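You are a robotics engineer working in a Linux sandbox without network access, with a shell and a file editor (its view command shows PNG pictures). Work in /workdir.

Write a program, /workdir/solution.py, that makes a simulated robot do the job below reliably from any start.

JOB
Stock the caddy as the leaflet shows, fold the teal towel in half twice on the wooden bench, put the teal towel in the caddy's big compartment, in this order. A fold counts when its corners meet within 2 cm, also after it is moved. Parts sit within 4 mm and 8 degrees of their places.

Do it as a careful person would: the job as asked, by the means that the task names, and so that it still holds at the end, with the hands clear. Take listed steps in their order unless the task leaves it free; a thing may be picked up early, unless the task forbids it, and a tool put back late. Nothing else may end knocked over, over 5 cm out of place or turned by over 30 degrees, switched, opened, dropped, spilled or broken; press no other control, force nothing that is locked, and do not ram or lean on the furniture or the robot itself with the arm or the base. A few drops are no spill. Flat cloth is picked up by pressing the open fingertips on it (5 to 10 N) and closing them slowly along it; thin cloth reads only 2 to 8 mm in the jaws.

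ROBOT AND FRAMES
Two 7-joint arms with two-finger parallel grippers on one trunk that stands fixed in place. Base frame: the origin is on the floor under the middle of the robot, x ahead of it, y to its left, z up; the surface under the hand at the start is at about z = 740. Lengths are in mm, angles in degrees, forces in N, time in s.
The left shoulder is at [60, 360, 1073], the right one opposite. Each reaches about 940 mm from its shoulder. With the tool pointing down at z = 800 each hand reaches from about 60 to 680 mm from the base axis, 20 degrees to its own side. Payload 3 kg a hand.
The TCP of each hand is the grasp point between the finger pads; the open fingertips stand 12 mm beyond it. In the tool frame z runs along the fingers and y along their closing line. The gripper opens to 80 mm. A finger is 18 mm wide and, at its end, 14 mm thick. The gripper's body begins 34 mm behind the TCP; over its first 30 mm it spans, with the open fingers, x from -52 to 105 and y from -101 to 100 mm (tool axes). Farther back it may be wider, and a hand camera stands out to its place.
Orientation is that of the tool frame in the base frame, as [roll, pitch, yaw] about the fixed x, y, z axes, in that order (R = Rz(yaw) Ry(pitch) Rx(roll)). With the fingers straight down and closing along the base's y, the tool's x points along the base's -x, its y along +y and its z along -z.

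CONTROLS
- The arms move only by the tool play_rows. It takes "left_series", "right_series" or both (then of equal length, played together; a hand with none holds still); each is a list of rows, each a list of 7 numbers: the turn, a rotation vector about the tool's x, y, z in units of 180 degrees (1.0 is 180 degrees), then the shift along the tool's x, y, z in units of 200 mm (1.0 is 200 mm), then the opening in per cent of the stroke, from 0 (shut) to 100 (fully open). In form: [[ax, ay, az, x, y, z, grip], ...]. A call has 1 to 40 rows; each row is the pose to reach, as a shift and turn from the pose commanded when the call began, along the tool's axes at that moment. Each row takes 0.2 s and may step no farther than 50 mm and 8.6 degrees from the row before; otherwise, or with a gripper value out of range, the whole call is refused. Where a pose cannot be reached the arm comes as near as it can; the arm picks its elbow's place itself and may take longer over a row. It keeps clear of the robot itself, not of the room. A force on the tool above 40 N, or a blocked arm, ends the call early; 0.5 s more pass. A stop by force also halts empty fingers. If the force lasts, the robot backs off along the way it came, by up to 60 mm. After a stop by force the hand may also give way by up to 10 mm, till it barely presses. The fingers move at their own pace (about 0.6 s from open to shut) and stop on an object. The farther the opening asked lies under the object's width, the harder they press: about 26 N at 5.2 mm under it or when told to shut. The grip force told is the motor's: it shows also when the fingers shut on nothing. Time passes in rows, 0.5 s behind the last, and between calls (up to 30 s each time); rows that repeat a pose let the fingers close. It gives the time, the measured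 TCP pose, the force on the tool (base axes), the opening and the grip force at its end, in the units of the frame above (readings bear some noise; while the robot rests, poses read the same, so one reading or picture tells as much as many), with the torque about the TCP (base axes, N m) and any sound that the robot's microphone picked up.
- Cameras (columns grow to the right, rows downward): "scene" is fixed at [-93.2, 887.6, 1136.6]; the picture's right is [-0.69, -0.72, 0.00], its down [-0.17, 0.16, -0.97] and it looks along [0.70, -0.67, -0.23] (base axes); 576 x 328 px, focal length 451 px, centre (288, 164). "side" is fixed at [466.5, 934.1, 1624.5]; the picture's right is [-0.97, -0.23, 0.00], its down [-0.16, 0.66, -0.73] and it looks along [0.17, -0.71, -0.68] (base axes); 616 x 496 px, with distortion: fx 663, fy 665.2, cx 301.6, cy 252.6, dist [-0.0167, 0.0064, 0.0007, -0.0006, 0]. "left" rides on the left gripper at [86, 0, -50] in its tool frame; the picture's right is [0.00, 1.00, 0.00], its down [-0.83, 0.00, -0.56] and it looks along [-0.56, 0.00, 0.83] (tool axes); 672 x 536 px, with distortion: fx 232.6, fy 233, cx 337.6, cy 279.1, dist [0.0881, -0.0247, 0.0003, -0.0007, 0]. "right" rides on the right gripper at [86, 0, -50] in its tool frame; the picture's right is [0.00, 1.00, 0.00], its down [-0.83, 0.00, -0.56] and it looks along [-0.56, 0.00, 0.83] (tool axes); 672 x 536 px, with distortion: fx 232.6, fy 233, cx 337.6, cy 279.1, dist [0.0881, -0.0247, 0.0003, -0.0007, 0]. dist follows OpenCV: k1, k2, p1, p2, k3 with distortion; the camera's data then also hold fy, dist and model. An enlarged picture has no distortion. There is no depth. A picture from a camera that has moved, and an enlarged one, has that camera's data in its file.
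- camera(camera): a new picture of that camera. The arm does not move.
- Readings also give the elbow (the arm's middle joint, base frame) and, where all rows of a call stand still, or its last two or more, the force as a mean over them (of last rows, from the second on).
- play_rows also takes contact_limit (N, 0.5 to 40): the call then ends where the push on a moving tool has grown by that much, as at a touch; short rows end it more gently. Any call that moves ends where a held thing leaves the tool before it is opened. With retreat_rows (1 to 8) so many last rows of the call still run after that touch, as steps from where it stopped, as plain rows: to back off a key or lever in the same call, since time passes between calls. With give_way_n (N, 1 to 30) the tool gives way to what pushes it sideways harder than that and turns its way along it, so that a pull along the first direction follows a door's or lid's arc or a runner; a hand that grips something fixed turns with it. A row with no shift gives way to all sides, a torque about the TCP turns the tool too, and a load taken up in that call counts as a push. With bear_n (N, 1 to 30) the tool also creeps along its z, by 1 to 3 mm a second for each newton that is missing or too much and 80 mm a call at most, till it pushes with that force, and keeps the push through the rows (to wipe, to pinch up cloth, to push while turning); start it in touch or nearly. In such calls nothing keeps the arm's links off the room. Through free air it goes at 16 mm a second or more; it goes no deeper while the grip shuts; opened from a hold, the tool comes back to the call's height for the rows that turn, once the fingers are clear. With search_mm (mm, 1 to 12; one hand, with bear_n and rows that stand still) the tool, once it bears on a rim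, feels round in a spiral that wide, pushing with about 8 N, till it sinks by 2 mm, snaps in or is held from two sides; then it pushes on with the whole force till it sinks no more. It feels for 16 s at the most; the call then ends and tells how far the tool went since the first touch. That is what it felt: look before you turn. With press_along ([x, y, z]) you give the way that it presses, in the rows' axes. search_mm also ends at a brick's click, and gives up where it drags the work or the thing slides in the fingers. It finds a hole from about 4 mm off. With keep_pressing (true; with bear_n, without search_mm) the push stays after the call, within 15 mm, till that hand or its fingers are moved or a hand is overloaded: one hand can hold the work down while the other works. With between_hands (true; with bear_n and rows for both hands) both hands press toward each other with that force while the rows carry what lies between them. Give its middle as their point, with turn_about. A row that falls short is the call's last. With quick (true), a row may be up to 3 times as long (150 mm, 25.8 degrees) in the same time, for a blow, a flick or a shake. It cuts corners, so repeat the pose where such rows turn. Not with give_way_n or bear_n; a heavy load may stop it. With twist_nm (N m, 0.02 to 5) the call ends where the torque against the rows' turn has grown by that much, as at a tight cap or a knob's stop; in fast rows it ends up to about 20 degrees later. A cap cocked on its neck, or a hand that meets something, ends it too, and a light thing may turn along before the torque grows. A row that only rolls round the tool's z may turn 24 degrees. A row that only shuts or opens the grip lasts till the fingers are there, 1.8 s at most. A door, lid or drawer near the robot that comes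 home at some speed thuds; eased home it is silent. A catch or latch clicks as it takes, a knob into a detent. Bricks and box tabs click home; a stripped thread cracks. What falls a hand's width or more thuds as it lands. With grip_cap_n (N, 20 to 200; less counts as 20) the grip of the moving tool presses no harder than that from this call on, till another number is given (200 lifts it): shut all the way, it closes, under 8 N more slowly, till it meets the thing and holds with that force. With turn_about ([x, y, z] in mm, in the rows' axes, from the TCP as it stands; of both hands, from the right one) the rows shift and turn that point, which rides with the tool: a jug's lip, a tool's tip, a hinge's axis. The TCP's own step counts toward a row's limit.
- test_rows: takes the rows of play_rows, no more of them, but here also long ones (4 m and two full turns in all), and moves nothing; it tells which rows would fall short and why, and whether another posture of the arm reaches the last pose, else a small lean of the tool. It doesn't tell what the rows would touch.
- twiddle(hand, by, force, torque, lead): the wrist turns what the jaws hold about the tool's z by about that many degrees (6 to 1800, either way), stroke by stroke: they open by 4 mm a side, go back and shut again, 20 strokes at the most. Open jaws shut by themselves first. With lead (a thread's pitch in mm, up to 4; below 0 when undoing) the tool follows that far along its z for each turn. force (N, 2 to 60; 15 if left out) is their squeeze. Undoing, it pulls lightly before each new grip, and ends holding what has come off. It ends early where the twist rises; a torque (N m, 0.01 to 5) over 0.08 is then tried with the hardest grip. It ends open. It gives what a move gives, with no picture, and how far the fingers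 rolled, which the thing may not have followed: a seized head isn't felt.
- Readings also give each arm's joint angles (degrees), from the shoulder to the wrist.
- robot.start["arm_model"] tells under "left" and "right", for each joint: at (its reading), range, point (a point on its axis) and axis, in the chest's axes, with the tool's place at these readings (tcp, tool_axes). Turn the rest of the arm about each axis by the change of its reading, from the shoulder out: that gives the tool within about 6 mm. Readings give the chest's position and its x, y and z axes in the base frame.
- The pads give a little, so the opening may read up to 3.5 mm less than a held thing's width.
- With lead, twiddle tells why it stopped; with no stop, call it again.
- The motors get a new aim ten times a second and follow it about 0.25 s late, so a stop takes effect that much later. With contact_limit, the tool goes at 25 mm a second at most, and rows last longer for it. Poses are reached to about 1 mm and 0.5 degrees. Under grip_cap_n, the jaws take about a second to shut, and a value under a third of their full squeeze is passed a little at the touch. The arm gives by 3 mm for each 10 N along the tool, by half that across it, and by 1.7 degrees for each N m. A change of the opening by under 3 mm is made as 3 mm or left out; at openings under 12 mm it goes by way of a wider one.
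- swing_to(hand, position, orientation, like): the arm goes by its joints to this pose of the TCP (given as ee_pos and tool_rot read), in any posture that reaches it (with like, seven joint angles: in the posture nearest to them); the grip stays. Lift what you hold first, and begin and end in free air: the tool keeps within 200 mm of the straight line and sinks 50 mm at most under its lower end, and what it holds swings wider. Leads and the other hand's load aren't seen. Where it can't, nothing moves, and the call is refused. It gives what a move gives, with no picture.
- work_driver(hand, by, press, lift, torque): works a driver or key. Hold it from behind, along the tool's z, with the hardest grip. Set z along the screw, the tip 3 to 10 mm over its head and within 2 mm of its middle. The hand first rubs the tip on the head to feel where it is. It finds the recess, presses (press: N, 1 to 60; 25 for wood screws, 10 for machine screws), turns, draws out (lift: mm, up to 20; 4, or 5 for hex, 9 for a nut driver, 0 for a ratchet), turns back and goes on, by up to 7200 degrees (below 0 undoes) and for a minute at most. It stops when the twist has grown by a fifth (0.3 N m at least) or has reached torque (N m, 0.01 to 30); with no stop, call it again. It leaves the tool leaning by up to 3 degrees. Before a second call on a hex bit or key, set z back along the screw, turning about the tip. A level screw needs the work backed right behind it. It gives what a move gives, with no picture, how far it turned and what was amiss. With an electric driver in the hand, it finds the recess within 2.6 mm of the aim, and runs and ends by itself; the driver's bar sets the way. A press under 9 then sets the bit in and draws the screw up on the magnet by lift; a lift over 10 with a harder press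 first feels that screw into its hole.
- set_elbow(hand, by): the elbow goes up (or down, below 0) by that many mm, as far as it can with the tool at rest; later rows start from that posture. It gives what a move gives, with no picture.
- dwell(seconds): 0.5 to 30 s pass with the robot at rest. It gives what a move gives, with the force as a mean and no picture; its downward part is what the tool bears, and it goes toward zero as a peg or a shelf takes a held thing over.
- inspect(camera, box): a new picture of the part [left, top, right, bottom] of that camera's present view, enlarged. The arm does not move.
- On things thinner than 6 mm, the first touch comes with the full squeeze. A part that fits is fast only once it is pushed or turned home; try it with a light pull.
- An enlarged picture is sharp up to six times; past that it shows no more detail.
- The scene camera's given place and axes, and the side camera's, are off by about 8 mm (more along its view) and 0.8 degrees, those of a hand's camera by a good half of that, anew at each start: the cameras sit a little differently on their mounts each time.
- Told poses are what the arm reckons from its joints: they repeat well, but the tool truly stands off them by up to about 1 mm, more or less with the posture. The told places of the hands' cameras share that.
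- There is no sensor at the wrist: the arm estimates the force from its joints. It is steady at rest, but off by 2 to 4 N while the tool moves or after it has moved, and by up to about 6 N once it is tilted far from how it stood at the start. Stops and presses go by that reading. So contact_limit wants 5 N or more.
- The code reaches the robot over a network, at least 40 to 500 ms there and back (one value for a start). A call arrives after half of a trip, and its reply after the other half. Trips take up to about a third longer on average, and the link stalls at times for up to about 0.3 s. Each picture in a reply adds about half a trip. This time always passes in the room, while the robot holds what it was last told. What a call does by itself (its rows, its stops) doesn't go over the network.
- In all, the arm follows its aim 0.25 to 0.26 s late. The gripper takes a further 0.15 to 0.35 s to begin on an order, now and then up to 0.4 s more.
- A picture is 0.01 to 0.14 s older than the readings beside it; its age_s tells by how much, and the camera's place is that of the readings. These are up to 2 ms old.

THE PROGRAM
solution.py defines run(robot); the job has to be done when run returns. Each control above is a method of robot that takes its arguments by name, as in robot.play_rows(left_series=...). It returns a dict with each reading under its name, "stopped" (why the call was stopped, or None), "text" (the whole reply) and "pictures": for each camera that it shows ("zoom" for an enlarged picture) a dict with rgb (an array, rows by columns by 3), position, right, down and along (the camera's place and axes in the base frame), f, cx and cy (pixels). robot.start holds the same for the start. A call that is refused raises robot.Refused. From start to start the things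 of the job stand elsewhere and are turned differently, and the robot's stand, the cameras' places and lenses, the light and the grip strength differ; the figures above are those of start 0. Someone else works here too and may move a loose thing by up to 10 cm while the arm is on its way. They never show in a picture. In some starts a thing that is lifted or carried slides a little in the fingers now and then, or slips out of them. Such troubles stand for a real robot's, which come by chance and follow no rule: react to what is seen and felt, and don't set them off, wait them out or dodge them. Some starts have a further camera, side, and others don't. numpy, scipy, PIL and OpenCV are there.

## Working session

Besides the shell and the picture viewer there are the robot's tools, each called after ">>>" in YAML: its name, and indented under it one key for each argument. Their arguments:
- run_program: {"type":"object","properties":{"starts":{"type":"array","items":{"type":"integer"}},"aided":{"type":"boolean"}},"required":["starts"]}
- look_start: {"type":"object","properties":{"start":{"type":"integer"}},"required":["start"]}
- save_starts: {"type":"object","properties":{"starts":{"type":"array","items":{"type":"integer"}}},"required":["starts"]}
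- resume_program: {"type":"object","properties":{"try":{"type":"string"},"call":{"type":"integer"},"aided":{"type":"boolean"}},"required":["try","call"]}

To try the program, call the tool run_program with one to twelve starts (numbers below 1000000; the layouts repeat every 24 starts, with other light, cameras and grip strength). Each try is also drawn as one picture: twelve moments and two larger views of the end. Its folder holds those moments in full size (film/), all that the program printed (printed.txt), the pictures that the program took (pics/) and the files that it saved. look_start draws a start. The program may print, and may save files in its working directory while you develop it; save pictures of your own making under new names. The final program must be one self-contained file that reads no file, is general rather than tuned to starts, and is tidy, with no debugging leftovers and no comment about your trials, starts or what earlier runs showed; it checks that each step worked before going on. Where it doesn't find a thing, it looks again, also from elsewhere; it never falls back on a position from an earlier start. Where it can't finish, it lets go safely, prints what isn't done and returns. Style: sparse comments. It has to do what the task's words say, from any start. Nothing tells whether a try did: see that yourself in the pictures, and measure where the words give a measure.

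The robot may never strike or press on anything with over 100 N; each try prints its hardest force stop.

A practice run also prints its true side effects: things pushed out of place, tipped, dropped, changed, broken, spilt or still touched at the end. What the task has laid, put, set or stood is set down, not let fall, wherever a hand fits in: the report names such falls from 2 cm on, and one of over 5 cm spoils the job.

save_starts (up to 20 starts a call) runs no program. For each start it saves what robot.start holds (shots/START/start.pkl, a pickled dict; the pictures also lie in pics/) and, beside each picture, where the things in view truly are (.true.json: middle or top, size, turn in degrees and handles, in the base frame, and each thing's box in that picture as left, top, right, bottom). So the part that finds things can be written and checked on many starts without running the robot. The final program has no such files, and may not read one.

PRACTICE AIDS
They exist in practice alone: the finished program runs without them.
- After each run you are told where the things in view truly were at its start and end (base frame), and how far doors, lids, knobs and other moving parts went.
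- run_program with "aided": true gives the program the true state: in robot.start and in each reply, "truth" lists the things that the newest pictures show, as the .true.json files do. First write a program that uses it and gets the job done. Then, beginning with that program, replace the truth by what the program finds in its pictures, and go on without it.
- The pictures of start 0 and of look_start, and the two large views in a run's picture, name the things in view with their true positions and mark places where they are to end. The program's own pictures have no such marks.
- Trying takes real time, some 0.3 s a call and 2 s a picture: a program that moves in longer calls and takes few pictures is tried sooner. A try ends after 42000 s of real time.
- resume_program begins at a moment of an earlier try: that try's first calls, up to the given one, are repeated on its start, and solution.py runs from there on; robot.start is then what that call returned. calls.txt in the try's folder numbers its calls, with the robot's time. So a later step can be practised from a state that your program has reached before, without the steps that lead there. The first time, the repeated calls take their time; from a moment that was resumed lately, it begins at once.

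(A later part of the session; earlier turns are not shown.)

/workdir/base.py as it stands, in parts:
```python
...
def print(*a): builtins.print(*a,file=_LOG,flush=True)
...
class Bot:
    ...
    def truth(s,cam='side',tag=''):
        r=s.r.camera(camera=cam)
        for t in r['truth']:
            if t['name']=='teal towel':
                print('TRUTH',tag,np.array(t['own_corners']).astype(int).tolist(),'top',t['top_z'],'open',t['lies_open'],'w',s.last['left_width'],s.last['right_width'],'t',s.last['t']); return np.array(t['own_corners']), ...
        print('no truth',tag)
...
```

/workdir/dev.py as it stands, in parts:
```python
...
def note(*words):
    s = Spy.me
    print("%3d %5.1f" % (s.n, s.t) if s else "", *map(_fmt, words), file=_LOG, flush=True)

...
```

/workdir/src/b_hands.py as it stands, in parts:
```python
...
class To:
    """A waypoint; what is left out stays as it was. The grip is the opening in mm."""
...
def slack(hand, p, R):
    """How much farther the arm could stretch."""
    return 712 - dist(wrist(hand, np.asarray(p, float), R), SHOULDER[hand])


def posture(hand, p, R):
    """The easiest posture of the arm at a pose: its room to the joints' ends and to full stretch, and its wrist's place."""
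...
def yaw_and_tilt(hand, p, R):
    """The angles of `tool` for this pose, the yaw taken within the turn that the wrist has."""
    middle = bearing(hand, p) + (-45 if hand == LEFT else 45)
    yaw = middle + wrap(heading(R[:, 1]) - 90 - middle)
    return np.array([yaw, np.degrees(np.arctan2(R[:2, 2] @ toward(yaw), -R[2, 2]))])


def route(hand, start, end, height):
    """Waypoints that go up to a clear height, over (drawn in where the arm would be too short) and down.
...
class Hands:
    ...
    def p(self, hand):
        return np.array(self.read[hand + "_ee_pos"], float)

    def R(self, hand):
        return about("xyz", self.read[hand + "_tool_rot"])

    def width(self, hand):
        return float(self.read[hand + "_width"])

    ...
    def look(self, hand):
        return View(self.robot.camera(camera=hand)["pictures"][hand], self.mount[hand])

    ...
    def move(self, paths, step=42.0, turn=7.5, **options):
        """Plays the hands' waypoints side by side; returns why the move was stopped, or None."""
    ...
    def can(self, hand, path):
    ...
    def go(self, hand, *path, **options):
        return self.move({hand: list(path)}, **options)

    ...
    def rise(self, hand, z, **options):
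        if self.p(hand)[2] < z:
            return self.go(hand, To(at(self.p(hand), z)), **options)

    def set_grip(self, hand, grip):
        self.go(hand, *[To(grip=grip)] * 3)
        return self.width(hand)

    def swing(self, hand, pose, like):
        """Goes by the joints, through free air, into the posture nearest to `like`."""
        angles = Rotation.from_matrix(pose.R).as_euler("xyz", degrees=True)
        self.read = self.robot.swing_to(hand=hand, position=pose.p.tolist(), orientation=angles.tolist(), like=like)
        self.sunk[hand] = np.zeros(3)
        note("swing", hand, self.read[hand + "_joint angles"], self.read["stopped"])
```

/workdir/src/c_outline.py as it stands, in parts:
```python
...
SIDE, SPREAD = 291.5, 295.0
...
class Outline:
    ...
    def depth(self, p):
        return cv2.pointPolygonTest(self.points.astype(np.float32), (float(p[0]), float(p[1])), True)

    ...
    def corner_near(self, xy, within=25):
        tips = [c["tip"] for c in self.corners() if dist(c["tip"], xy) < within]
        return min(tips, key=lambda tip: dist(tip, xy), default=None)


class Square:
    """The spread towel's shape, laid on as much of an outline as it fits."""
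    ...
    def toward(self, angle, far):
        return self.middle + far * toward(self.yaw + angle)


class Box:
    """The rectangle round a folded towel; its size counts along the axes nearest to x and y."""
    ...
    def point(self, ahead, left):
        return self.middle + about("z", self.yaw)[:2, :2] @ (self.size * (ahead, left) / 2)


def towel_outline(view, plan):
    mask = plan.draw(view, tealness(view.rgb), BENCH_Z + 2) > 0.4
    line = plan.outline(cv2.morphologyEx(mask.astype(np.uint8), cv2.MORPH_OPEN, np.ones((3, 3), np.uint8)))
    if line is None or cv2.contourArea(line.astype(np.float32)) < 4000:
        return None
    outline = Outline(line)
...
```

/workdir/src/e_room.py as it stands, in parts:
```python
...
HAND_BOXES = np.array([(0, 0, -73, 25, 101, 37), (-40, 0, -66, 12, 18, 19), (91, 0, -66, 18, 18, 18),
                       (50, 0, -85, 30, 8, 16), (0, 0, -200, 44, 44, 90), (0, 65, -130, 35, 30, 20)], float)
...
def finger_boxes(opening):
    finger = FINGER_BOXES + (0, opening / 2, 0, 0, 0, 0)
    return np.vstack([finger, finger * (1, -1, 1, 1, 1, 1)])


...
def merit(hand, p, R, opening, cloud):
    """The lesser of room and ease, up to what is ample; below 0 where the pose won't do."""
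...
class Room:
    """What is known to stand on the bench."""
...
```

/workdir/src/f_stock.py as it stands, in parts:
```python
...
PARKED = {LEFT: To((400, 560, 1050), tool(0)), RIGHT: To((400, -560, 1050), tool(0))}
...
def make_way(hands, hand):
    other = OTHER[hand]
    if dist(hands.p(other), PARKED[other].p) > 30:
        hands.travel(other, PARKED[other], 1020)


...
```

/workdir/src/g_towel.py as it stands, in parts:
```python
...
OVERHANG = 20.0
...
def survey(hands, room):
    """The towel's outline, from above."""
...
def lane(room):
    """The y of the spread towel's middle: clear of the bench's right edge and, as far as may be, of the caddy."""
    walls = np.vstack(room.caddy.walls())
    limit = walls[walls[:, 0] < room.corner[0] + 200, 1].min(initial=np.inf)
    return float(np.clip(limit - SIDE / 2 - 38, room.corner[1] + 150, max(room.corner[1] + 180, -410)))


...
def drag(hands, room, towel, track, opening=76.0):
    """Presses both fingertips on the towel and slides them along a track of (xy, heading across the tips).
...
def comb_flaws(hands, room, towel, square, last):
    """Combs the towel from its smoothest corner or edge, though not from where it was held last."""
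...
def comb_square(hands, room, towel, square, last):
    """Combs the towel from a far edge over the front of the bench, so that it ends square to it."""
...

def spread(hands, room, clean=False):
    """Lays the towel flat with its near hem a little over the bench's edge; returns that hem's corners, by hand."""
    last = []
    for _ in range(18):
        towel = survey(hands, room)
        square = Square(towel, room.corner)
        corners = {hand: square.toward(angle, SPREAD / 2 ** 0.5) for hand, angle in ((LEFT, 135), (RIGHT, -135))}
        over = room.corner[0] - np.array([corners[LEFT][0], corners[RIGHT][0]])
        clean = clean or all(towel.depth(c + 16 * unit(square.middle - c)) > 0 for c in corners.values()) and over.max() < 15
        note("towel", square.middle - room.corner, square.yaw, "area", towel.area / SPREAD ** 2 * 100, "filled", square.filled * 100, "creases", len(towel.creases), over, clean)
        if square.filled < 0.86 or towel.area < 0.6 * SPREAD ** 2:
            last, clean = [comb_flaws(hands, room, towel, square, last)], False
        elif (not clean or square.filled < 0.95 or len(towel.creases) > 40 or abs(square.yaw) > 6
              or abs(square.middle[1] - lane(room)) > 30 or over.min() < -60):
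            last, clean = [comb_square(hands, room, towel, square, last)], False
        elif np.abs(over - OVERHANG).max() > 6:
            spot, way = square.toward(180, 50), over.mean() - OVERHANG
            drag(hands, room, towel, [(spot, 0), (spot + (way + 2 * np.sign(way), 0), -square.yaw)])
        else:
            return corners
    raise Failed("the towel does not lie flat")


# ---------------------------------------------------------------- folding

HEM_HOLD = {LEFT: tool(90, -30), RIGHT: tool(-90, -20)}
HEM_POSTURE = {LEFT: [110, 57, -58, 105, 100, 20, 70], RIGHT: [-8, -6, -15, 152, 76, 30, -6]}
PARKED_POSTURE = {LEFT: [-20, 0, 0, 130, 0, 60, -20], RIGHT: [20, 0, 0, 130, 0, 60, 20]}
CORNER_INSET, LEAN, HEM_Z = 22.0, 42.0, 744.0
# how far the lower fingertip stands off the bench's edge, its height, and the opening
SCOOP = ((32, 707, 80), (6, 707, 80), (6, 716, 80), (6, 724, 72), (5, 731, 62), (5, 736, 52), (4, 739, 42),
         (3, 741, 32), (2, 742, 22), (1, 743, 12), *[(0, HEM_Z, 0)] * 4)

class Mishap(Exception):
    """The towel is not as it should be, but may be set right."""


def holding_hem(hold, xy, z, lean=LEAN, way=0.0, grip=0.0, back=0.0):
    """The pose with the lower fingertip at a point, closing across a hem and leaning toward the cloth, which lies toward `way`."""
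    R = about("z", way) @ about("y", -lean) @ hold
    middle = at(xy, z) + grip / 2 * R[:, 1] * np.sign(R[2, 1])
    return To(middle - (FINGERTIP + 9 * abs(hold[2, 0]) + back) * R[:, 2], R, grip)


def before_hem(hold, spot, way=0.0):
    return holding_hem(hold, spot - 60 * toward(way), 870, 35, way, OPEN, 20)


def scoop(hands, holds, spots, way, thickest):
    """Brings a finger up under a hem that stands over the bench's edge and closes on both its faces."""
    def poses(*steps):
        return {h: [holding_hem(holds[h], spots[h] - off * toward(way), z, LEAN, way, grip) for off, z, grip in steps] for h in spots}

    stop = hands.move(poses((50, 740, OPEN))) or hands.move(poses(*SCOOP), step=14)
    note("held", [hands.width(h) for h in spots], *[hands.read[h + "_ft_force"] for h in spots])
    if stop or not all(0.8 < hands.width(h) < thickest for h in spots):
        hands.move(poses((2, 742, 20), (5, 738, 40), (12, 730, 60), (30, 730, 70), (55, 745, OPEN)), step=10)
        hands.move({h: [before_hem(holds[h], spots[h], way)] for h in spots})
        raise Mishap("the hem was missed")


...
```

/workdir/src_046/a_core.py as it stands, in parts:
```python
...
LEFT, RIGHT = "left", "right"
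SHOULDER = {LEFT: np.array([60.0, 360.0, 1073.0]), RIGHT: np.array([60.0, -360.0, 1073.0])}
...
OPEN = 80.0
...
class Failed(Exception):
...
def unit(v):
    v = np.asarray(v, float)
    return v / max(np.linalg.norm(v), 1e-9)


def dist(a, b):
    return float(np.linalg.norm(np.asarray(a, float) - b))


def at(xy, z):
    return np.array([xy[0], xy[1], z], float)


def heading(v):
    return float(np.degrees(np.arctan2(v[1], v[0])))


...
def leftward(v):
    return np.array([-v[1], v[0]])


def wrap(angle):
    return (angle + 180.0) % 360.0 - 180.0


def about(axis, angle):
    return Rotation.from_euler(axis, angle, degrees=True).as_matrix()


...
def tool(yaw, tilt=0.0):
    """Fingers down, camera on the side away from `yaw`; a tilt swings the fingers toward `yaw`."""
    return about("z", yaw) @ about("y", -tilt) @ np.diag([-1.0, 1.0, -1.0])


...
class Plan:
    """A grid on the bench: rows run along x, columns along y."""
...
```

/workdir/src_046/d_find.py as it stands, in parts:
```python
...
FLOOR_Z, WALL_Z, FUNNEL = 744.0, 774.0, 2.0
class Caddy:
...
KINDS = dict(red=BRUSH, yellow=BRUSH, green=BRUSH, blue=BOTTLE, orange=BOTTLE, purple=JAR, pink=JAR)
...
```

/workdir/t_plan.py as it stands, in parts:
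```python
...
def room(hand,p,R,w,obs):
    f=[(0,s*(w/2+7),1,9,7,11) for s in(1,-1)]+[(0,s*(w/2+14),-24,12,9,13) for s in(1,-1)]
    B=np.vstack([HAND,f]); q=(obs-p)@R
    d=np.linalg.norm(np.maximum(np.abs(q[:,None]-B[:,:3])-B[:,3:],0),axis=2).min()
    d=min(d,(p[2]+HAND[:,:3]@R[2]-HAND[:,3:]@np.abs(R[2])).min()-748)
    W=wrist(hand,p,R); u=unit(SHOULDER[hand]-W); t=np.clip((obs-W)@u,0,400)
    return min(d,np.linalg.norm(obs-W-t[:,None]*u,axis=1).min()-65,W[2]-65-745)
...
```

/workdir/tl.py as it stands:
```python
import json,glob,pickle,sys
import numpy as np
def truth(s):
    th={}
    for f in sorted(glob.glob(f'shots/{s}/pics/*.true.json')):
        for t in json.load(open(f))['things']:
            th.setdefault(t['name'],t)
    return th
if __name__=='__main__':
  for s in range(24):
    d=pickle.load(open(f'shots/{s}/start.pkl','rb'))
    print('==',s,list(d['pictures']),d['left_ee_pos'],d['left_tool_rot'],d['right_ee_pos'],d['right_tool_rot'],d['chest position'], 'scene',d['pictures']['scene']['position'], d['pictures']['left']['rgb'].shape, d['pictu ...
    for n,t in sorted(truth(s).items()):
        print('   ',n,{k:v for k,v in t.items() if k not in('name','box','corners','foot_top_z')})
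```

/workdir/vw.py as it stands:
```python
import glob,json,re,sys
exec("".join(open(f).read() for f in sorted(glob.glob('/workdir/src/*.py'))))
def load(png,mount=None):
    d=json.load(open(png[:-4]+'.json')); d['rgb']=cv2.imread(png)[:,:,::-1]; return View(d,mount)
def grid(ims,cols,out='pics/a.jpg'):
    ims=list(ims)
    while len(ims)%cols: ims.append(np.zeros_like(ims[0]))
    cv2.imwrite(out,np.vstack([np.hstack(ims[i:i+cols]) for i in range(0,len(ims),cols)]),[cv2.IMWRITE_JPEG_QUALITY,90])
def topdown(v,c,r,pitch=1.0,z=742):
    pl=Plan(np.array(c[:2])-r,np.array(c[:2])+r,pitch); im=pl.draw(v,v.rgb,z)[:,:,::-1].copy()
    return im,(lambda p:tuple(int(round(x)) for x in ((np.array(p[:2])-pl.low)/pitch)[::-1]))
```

```bash
cd /workdir
cp -r src src_050; python3 - <<'E'
s=open('src/g_towel.py').read()
i=s.index("def spread(hands"); j=s.index("# ---------------------------------------------------------------- folding")
s=s[:i]+'''class Spreading:
    """Lays the towel flat, step by step, with its near hem a little over the bench's edge."""

    def __init__(self):
        self.last, self.clean = [], False

    def step(self, hands, room, towel):
        """Makes the next move; once none is needed, returns the near hem's corners, by hand."""
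        square = Square(towel, room.corner)
        corners = {hand: square.toward(angle, SPREAD / 2 ** 0.5) for hand, angle in ((LEFT, 135), (RIGHT, -135))}
        over = room.corner[0] - np.array([corners[LEFT][0], corners[RIGHT][0]])
        self.clean |= all(towel.depth(c + 16 * unit(square.middle - c)) > 0 for c in corners.values()) and over.max() < 15
        note("towel", square.middle - room.corner, square.yaw, "area", towel.area / SPREAD ** 2 * 100, "filled", square.filled * 100, "creases", len(towel.creases), over, self.clean)
        if square.filled < 0.86 or towel.area < 0.6 * SPREAD ** 2:
            self.last, self.clean = [comb_flaws(hands, room, towel, square, self.last)], False
        elif (not self.clean or square.filled < 0.95 or len(towel.creases) > 40 or abs(square.yaw) > 6
              or abs(square.middle[1] - lane(room)) > 30 or over.min() < -60):
            self.last, self.clean = [comb_square(hands, room, towel, square, self.last)], False
        elif np.abs(over - OVERHANG).max() > 6:
            spot, way = square.toward(180, 50), over.mean() - OVERHANG
            drag(hands, room, towel, [(spot, 0), (spot + (way + 2 * np.sign(way), 0), -square.yaw)])
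        else:
            return corners
        return None


'''+s[j:]
i=s.index("def scoop(hands"); 
s=s[:i]+'''def scoop(hands, holds, spots, way):
    """Brings a finger up under a hem that stands over the bench's edge and closes on both its faces; tells whether it holds."""
    def poses(*steps):
        return {h: [holding_hem(holds[h], spots[h] - off * toward(way), z, LEAN, way, grip) for off, z, grip in steps] for h in spots}

    stop = hands.move(poses((50, 740, OPEN))) or hands.move(poses(*SCOOP), step=14)
    note("held", [hands.width(h) for h in spots], *[hands.read[h + "_ft_force"] for h in spots])
    if stop or not holding_cloth(hands, *spots):
        hands.move(poses((2, 742, 20), (5, 738, 40), (12, 730, 60), (30, 730, 70), (55, 745, OPEN)), step=10)
        hands.move({h: [before_hem(holds[h], spots[h], way)] for h in spots})
        return False
    return True


def holding_cloth(hands, *which):
    return all(0.8 < hands.width(hand) < 25 for hand in which)


def abreast(spots, z, lean=LEAN, grip=0.0):
    return {h: holding_hem(HEM_HOLD[h], spots[h], z, lean, 0, grip) for h in SHOULDER}


def together(hands, *ways, **options):
    return hands.move({h: [way[h] for way in ways] for h in SHOULDER}, **options)


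def lower_hem(hands, room, middle):
    """Where the corners of the trailing hem lie on the bench, by hand; None if they are not seen."""
    plan = Plan((room.corner[0] - 50, middle - 220), (room.corner[0] + 125, middle + 220))
    corners = {}
    for hand, side in SIDES:
        part = towel_outline(hands.look(hand), plan)
        if part is None:
            return None
        guess = part.points[(part.points @ (-1, side)).argmax()]
        corner = part.corner_near(guess, 15)
        corners[hand] = guess if corner is None else corner
    note("hem", [c - room.corner for c in corners.values()])
    lies_well = abs(dist(*corners.values()) - SIDE) < 14 and all(c[0] > room.corner[0] - 8 for c in corners.values())
    return corners if lies_well else None


def fold_once(hands, room, corners):
    """Takes the near hem by both corners, trails the towel onto the bench and lays the hem back on the other."""
    edge = room.corner[0]
    spots = {h: np.array([edge + 1, corners[h][1] - side * (CORNER_INSET + 1.5)]) for h, side in SIDES}
    middle, half = (spots[LEFT][1] + spots[RIGHT][1]) / 2, SIDE / 2 - CORNER_INSET

    def both(x, z, lean, grip=0.0):
        way = abreast({h: (edge + x, middle + side * half) for h, side in SIDES}, z, lean, grip)
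        return way if slack(LEFT, way[LEFT].p, way[LEFT].R) > 5 else both(x - 3, z, lean, grip)

    def trail(height):
        stop = together(hands, both(0, 1030, 22), both(-35, 1030, 22), both(-35, height, 22), step=30)
        if stop or together(hands, both(50, height, 28), both(168, 880, 42), both(145, 850, 30), step=20):
            return None
        return lower_hem(hands, room, middle)

    def lay_back(hem):
        along = unit(hem[LEFT] - hem[RIGHT])
        inward = -leftward(along)
        ends = {h: (hem[LEFT] + hem[RIGHT]) / 2 + side * half * along + (spots[h][0] - corners[h][0] + 6) * inward for h, side in SIDES}
        note("ends", *[e - room.corner for e in ends.values()])

        def short_of(far, z, lean=LEAN, grip=0.0):
            return abreast({h: ends[h] + far * inward for h in ends}, z, lean, grip)

        together(hands, short_of(55, 815, 34), short_of(16, 780, 40), short_of(0, 757), step=15)
        together(hands, *[short_of(0, z, LEAN, grip) for z, grip in ((759, 14), (761, 24), (760, 34), (758, 34))])
        together(hands, short_of(-30, 760, LEAN, 34), short_of(-45, 790, LEAN, 34), short_of(-70, 900, 30, 34), step=14)

    for hand in (RIGHT, LEFT):
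        hands.swing(hand, before_hem(HEM_HOLD[hand], spots[hand]), HEM_POSTURE[hand])
    if scoop(hands, HEM_HOLD, spots, 0):
        together(hands, both(0, 790, 36), both(0, 900, 28), step=30)
        for height in (1006, 1011, 1002):
            hem = trail(height) if holding_cloth(hands, LEFT, RIGHT) else None
            if hem is not None and holding_cloth(hands, LEFT, RIGHT):
                lay_back(hem)
                break
        else:
            together(hands, both(150, 900, 30), both(150, 765, 30), *[both(150, 765, 30, 30)] * 3, both(0, 900, 30, 30), step=20)
    hands.go(LEFT, To(hands.p(LEFT) + (-40, 60, 90)))
    hands.swing(LEFT, PARKED[LEFT], PARKED_POSTURE[LEFT])


def lined_up(hands, room, towel, box, size, anchor, place):
    """Whether the folded towel lies square to the bench with the middle of one side at a place; if not, slides it there."""
    way = place - box.point(*anchor)
    note("box", box.middle - room.corner, box.yaw, box.size, box.filled * 100, "way", way)
    if abs(box.yaw) < 2.5 and abs(way @ anchor) < 4 and dist(way, 0) < 15:
        return True
    spot = box.point(*anchor) - about("z", box.yaw)[:2, :2] @ (size * anchor / 2)
    drag(hands, room, towel, [(spot, box.yaw), (place - size * anchor / 2 + unit(way), 0)])
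    return False


def fold_again(hands, room, box, size):
    """Takes the strip's right end, which stands over the bench's edge, and carries it over to the left end."""
    hold, left_end = tool(-90), box.point(-0.12, 1)
    start = np.array([box.point(-0.12, -1)[0], room.corner[1] + 1])
    end = left_end - (start[1] - left_end[1] + size[1] + 15) * toward(box.yaw + 90)

    def arc_at(share, z, lean):
        return holding_hem(hold, start + (end - start) * share, z, lean, 90)

    hands.go(RIGHT, before_hem(hold, start, 90))
    if scoop(hands, {RIGHT: hold}, {RIGHT: start}, 90):
        hands.go(RIGHT, arc_at(0.03, 775, 38), arc_at(0.2, 830, 25), arc_at(0.5, 855, 0), arc_at(0.72, 835, -15), step=20)
        hands.go(RIGHT, arc_at(0.92, 790, -18), arc_at(1, 757, -18), step=15)
        hands.set_grip(RIGHT, 56)
        hands.go(RIGHT, To(hands.p(RIGHT) + (0, 10, 50)), step=15)
    hands.rise(RIGHT, 950)


# ---------------------------------------------------------------- putting the towel away

PACKET_HOLDS = [(LEFT, tool(-90, tilt), [75, 40, -17, 100, -45, 18, 10]) for tilt in (0, 15)]
PACKET_HOLDS += [(LEFT, tool(90, tilt), HEM_POSTURE[LEFT]) for tilt in (-20, -35)]
PACKET_HOLDS += [(RIGHT, tool(-90, tilt), HEM_POSTURE[RIGHT]) for tilt in (0, -20, -35)]
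PACKET_OPENING, PACKET_INSET = 36.0, 38.0


def stowings(hand, hold, room):
    """Ways to lay the hanging towel into the big compartment, with their merits, the best first."""
    middle, cloud, found = room.caddy.compartment(), room.cloud(), []
    for way in room.caddy.yaw + np.add.outer((0, 90, 180, 270), (0, 12, -12)).ravel():
        for lean in (8, 20, 32):
            for z in (768, 783, 798, 813):
                path = [holding_hem(hold, middle + far * toward(way) + 30 * toward(way + 90), height, tilt, way)
                        for far, height, tilt in ((55, 910, lean + 8), (20, (865 + z) / 2, lean + 4), (-40 + (z - 768) / 3, z, lean))]
                score = min(10, *[merit(hand, w.p, w.R, PACKET_OPENING, cloud) for w in path])
                found += [(score - (z - 768) / 8 - abs(lean - 20) / 12 - abs(wrap(4 * (way - room.caddy.yaw))) / 32, path)] * int(score > 1)
                if score > 8 or score < -50:
                    break
    return sorted(found, key=lambda f: -f[0])


def carryings(hand, start, end):
    """Routes over the stocked caddy; in some the hand stands upright while it turns."""
    for height in (1085, 1050):
        yield route(hand, start, end, height)
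        a, b = (To(at(start.p + (end.p - start.p) * share, height), tool(yaw_and_tilt(hand, w.p, w.R)[0]))
                for share, w in ((0.3, start), (0.6, end)))
        yield route(hand, start, a, height) + route(hand, a, b, height) + route(hand, b, end, height)


def way_into_caddy(hands, room, spot):
    """Readies a hand before the towel's edge; returns the hand, its hold, and the paths that lift, carry and lay."""
    options = []
    for hand, hold, like in PACKET_HOLDS:
        taking = holding_hem(hold, spot, HEM_Z)
        ease, ways = posture(hand, taking.p, taking.R)[0], stowings(hand, hold, room)
        note("option", hand, hold[:, 0], ease, [w[0] for w in ways[:4]])
        if ease > 1 and ways:
            options.append((ways[0][0] + min(ease, 8) / 4 - 2 * abs(hold[2, 0]), hand, hold, like, ways))
    for _, hand, hold, like, ways in sorted(options, key=lambda o: -o[0]):
        make_way(hands, hand)
        hands.swing(hand, before_hem(hold, spot), like)
        taking = [holding_hem(hold, spot - (off, 0), z, grip=grip) for off, z, grip in (*SCOOP[:2], SCOOP[-1])]
        lifting = [holding_hem(hold, spot + (5, 0), 800, 32), holding_hem(hold, spot + (25, 0), 925, 15)]
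        for score, laying in ways[:6] * hands.can(hand, taking + lifting):
            for k, carrying in enumerate(carryings(hand, lifting[-1], laying[0])):
                if hands.can(hand, taking + lifting + carrying + laying):
                    note("stow", hand, hold[:, 0], score, k, laying[-1].p, heading(laying[0].p - laying[-1].p))
                    return hand, hold, lifting, carrying, laying[1:]
        hands.swing(hand, PARKED[hand], PARKED_POSTURE[hand])
    raise Failed("no way to lay the towel into the caddy")


def put_away(hands, room, box):
    """Takes the folded towel near its four corners and lays it into the big compartment; tells whether it got there."""
    spot = np.array([room.corner[0] + 1, box.point(-1, 1)[1] - PACKET_INSET])
    hand, hold, lifting, carrying, laying = way_into_caddy(hands, room, spot)
    carried = scoop(hands, {hand: hold}, {hand: spot}, 0) and not hands.go(hand, *lifting, step=25) and holding_cloth(hands, hand)
    if carried:
        hands.look(hand)
        hands.go(hand, *carrying, step=25, turn=5)
        hands.look(hand)
        hands.go(hand, *laying, step=12)
        hands.look(hand)
    hands.set_grip(hand, PACKET_OPENING)
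    hands.go(hand, To(hands.p(hand) - 30 * hands.R(hand)[:, 2]), step=10)
    hands.rise(hand, 1000)
    hands.swing(hand, PARKED[hand], PARKED_POSTURE[hand])
    return carried


def fold_and_stow(hands, room):
    """Looks at the towel and makes the move that its shape calls for, till it is carried to the caddy."""
    spreading, made, sizes = Spreading(), 0, {}
    for _ in range(45):
        make_way(hands, RIGHT)
        towel = survey(hands, room)
        box = Box(towel)
        folds = box.folds() if box.folds() <= made else 0
        size = sizes.setdefault(folds, box.size)
        if folds == 0:
            corners = spreading.step(hands, room, towel)
            if corners is not None:
                note("SPREAD")
                fold_once(hands, room, corners)
                made, sizes = 1, {}
                note("FOLD1")
        elif folds == 1:
            if lined_up(hands, room, towel, box, size, (0, 1), room.corner + (115, size[1] - OVERHANG - 2)):
                fold_again(hands, room, box, size)
                made, sizes = 2, {1: size}
                note("FOLD2")
        elif lined_up(hands, room, towel, box, size, (1, 0), (room.corner[0] + size[0] - OVERHANG - 2, lane(room) + 45)):
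            if put_away(hands, room, box):
                return
    raise Failed("the towel does not fold neatly")
'''
s=s.replace('''

class Mishap(Exception):
    """The towel is not as it should be, but may be set right."""
''','')
s=s.replace("CORNER_INSET, LEAN, HEM_Z =","SIDES = ((LEFT, 1), (RIGHT, -1))\nCORNER_INSET, LEAN, HEM_Z =")
s=s.replace("place - size * anchor / 2 + unit(way)","np.array(place) - size * anchor / 2 + unit(way)")
open('src/g_towel.py','w').write(s)
s=open('src/c_outline.py').read()
s=s.replace('''        return self.middle + about("z", self.yaw)[:2, :2] @ (self.size * (ahead, left) / 2)
''','''        return self.middle + about("z", self.yaw)[:2, :2] @ (self.size * (ahead, left) / 2)

    def folds(self):
        """How many neat folds give this shape; 0 for any other shape."""
        if self.filled < 0.88 or not 136 < self.size[0] < 168:
            return 0
        return 1 if 278 < self.size[1] < 312 else 2 if 136 < self.size[1] < 170 else 0
''')
open('src/c_outline.py','w').write(s)
E
grep -n "class Caddy" -A62 src/d_find.py
```

```text
110:class Caddy:
111-    def __init__(self, xy, yaw):
112-        self.xy, self.yaw = np.array(xy[:2], float), float(yaw)
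113-
114-    def point(self, along, across, z):
115-        return at(self.xy + along * toward(self.yaw) + across * toward(self.yaw + 90), z)
116-
117-    def socket(self, colour):
118-        return self.point(*SOCKETS[colour][:3])
119-
120-    def mouth(self, colour):
121-        inner, outer = SOCKETS[colour][3:]
122-        return [(arc(self.socket(colour) - FUNNEL * UP, inner)[::-1], TONES[colour]),
123-                (arc(self.socket(colour), outer), TONES[colour])]
124-
125-    def walls(self, aside=0.0):
126-        return [stroke(*[self.point(*(end + aside * leftward(unit(np.subtract(b, a)))), WALL_Z) for end in (a, b)], 11)
127-                for a, b in WALLS]
128-
129-    def fitted(self, view, step=1.5, count=4):
130-        edges = [edge for colour in SOCKETS for edge in self.mouth(colour)]
131-        edges += [(line, (-1, -1, -1)) for line in self.walls(1.25)]
132-        edges += [(line, None if i < 4 else (1, 1, 1)) for i, line in enumerate(self.walls(-1.25))]
133-        moves = [shift((1, 0, 0), step, count), shift((0, 1, 0), step, count), swivel(UP, step / 2.2, count)]
134-        middle, turn, clarity = seek(view, marks(edges), self.point(0, 0, WALL_Z), moves)
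135-        return Caddy(middle, self.yaw + heading(turn[:, 0])), clarity
136-
137-    def aim(self, view, colour, taken):
138-        """A socket's mouth as a near view shows it, from its own rim and those of its free neighbours."""
139-        near = [c for c in SOCKETS if c not in taken and dist(self.socket(c), self.socket(colour)) < 100]
140-        edges = [edge for c in near + [colour] for edge in self.mouth(c)]
141-        moves = [shift(way, 0.8, 3) for way in np.eye(3)] + [swivel(UP, 0.4, 2)]
142-        middle, _, clarity = seek(view, marks(edges), self.socket(colour), moves)
143-        return middle, clarity
144-
145-
146-def spot_caddy(view):
147-    """Where the sockets' colours make the caddy's pattern, or None."""
148-    plan = Plan((350, -550), (1200, 700), 3.0)
149-    signs = {}
150-    for colour, (_, _, z, _, radius) in SOCKETS.items():
151-        share = cv2.GaussianBlur(plan.draw(view, showing(view, colour), z - 4), (0, 0), radius / 4)
152-        signs[colour] = np.sqrt(np.maximum(share, 0))
153-    best = 0, None
154-    for yaw in range(0, 360, 3):
155-        offsets = {c: np.round(Caddy((0, 0), yaw).socket(c)[:2] / plan.pitch).astype(int) for c in SOCKETS}
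156-        votes = sum(np.roll(signs[c], -offsets[c], (0, 1)) for c in SOCKETS)
157-        peak = np.unravel_index(votes.argmax(), votes.shape)
158-        if votes[peak] > best[0]:
159-            best = votes[peak], Caddy(plan.xy[peak], yaw)
160-    note("caddy votes", best[0])
161-    return best[1].fitted(view, 2.5, 6)[0] if best[0] > 3 else None
162-
163-
164-def socket_marks(view, caddy, step):
165-    rough = caddy.fitted(view, step, 5)[0]
166-    moves = [shift((1, 0, 0), step / 2, 5), shift((0, 1, 0), step / 2, 5)]
167-    fits = {c: seek(view, marks(rough.mouth(c)), rough.socket(c), moves) for c in SOCKETS if view.shows(rough.socket(c), 25)}
168-    return [(view, colour, view.project(middle)) for colour, (middle, _, clarity) in fits.items() if clarity > 1.5]
169-
170-
171-def find_mount(views, caddy):
172-    """The camera's mounting error that makes all views agree on the sockets, and their usual miss in pixels."""
```

```bash
cd /workdir && python3 - <<'E'
s=open('src/d_find.py').read()
s=s.replace('''    def mouth(self, colour):
        inner''','''    def compartment(self):
        return self.point(-35, -28, FLOOR_Z)[:2]

    def mouth(self, colour):
        inner''')
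open('src/d_find.py','w').write(s)
E
cat > t_st.py <<'E'
exec(open('/workdir/off.py').read())
import time
for s in range(24):
    T=truth(s); b=T['wooden bench']['top']; c0=np.array([b[0]-410,b[1]-620]); room=Room(c0,Caddy(T['grey caddy']['centre'],T['grey caddy']['yaw'])); room.stocked=list(KINDS)
    spot=np.array([c0[0]+1,lane(room)+45+38]); o=''; t=time.time()
    for hand,hold,like in PACKET_HOLDS:
        tk=holding_hem(hold,spot,HEM_Z); w=stowings(hand,hold,room)
        o+=' %s%2d:%s'%(hand[0],max(posture(hand,tk.p,tk.R)[0],-9),'%.0f@%d'%(w[0][0],w[0][1][-1].p[2]-770) if w else '-')
    cl=[]
    for pull in (0,36):
        room.caddy=Caddy(np.array(T['grey caddy']['centre'][:2])-(pull,0),T['grey caddy']['yaw'])
        y=lane(room)+SIDE/2-22; cloud=room.cloud(); m=[]
        for x,z,lean,g in ((-5,707,42,80),(0,790,36,0),(50,1006,28,0),(168,880,42,0),(145,850,30,0),(105,815,34,0),(66,780,40,0),(50,758,42,34)):
            w=holding_hem(HEM_HOLD[LEFT],(c0[0]+x,y),z,lean,0,g)
            boxes=np.vstack([HAND_BOXES,finger_boxes(g)]); beyond=np.abs(((cloud-w.p)@w.R)[:,None]-boxes[:,:3])-boxes[:,3:]
            m.append((np.linalg.norm(np.maximum(beyond,0),axis=2)+np.minimum(beyond.max(2),0)).min())
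        cl.append(int(min(m)))
    print(s,'lane %d'%(lane(room)-c0[1]),cl,o)
E
python3 t_st.py
```

```text
0 lane 180 [83, 72]  l13:10@9 l12:10@11 l13:10@11 l 0:9@11 r 5:6@39 r-1:8@11 r11:8@26
1 lane 180 [87, 63]  l13:10@9 l13:10@11 l12:10@11 l 8:8@11 r 3:3@53 r 4:6@25 r12:8@26
2 lane 180 [94, 82]  l13:10@9 l13:10@11 l12:10@11 l 2:9@11 r 6:- r 1:- r12:-
3 lane 180 [45, 35]  l13:5@39 l12:-6@54 l13:7@27 l 6:-2@56 r 1:-3@54 r 1:5@41 r12:4@56
4 lane 180 [34, 22]  l13:4@39 l12:-6@56 l13:9@11 l 6:1@39 r 1:2@23 r 1:10@11 r12:5@41
5 lane 210 [47, 36]  l 9:10@9 l13:8@11 l13:8@12 l12:8@11 r-3:6@39 r 8:9@12 r12:9@11
6 lane 180 [81, 70]  l13:10@9 l12:10@11 l13:10@11 l 0:9@11 r 5:8@9 r-1:8@11 r11:9@11
7 lane 180 [80, 52]  l13:8@9 l12:9@11 l13:9@11 l 6:9@11 r 1:10@9 r 1:10@11 r12:9@11
8 lane 180 [63, 45]  l13:10@9 l12:10@11 l13:10@11 l 6:9@11 r 1:9@9 r 1:10@11 r12:9@11
9 lane 180 [96, 84]  l13:10@9 l13:10@11 l12:10@11 l 2:9@11 r 6:- r 1:- r12:-2@24
10 lane 180 [106, 98]  l13:10@9 l13:10@11 l13:10@11 l12:9@11 r-2:10@9 r 6:10@11 r12:9@11
11 lane 180 [68, 56]  l13:- l13:- l13:9@11 l12:2@39 r-2:9@9 r 6:10@11 r12:7@26
12 lane 180 [64, 54]  l13:10@9 l12:8@11 l13:8@12 l 0:8@11 r 5:- r-1:-3@40 r11:-1@41
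13 lane 180 [58, 45]  l13:10@9 l12:10@11 l13:10@11 l 0:9@11 r 5:9@9 r-1:10@11 r11:9@11
14 lane 180 [62, 45]  l13:10@9 l13:10@11 l13:10@11 l12:9@11 r-2:10@9 r 6:10@11 r12:9@11
15 lane 190 [37, 34]  l 9:3@53 l13:0@54 l13:0@55 l12:-2@56 r-3:5@39 r 8:5@41 r12:6@11
16 lane 180 [42, 20]  l13:8@9 l13:9@11 l13:10@11 l12:9@11 r-2:10@9 r 6:10@11 r12:9@11
17 lane 210 [83, 68]  l 9:10@9 l13:10@11 l13:10@11 l12:8@26 r-3:10@9 r 8:10@11 r12:9@11
18 lane 185 [47, 28]  l-2:2@53 l13:-6@56 l13:- l11:-2@56 r-4:4@39 r10:6@41 r13:4@56
19 lane 180 [66, 53]  l13:10@9 l12:8@11 l13:8@12 l 6:8@11 r 1:2@53 r 1:3@26 r12:6@11
20 lane 180 [99, 80]  l13:10@9 l12:10@11 l12:10@11 l-2:9@11 r10:- r-4:- r 6:-
21 lane 180 [47, 34]  l13:10@9 l13:8@11 l13:8@12 l12:8@11 r-2:6@39 r 6:8@11 r12:9@11
22 lane 180 [50, 36]  l13:10@9 l12:10@11 l12:10@11 l-2:9@11 r10:6@39 r-4:10@11 r 6:9@11
23 lane 180 [68, 56]  l13:- l13:- l13:7@27 l12:-2@26 r-2:2@23 r 6:7@25 r12:5@41
```

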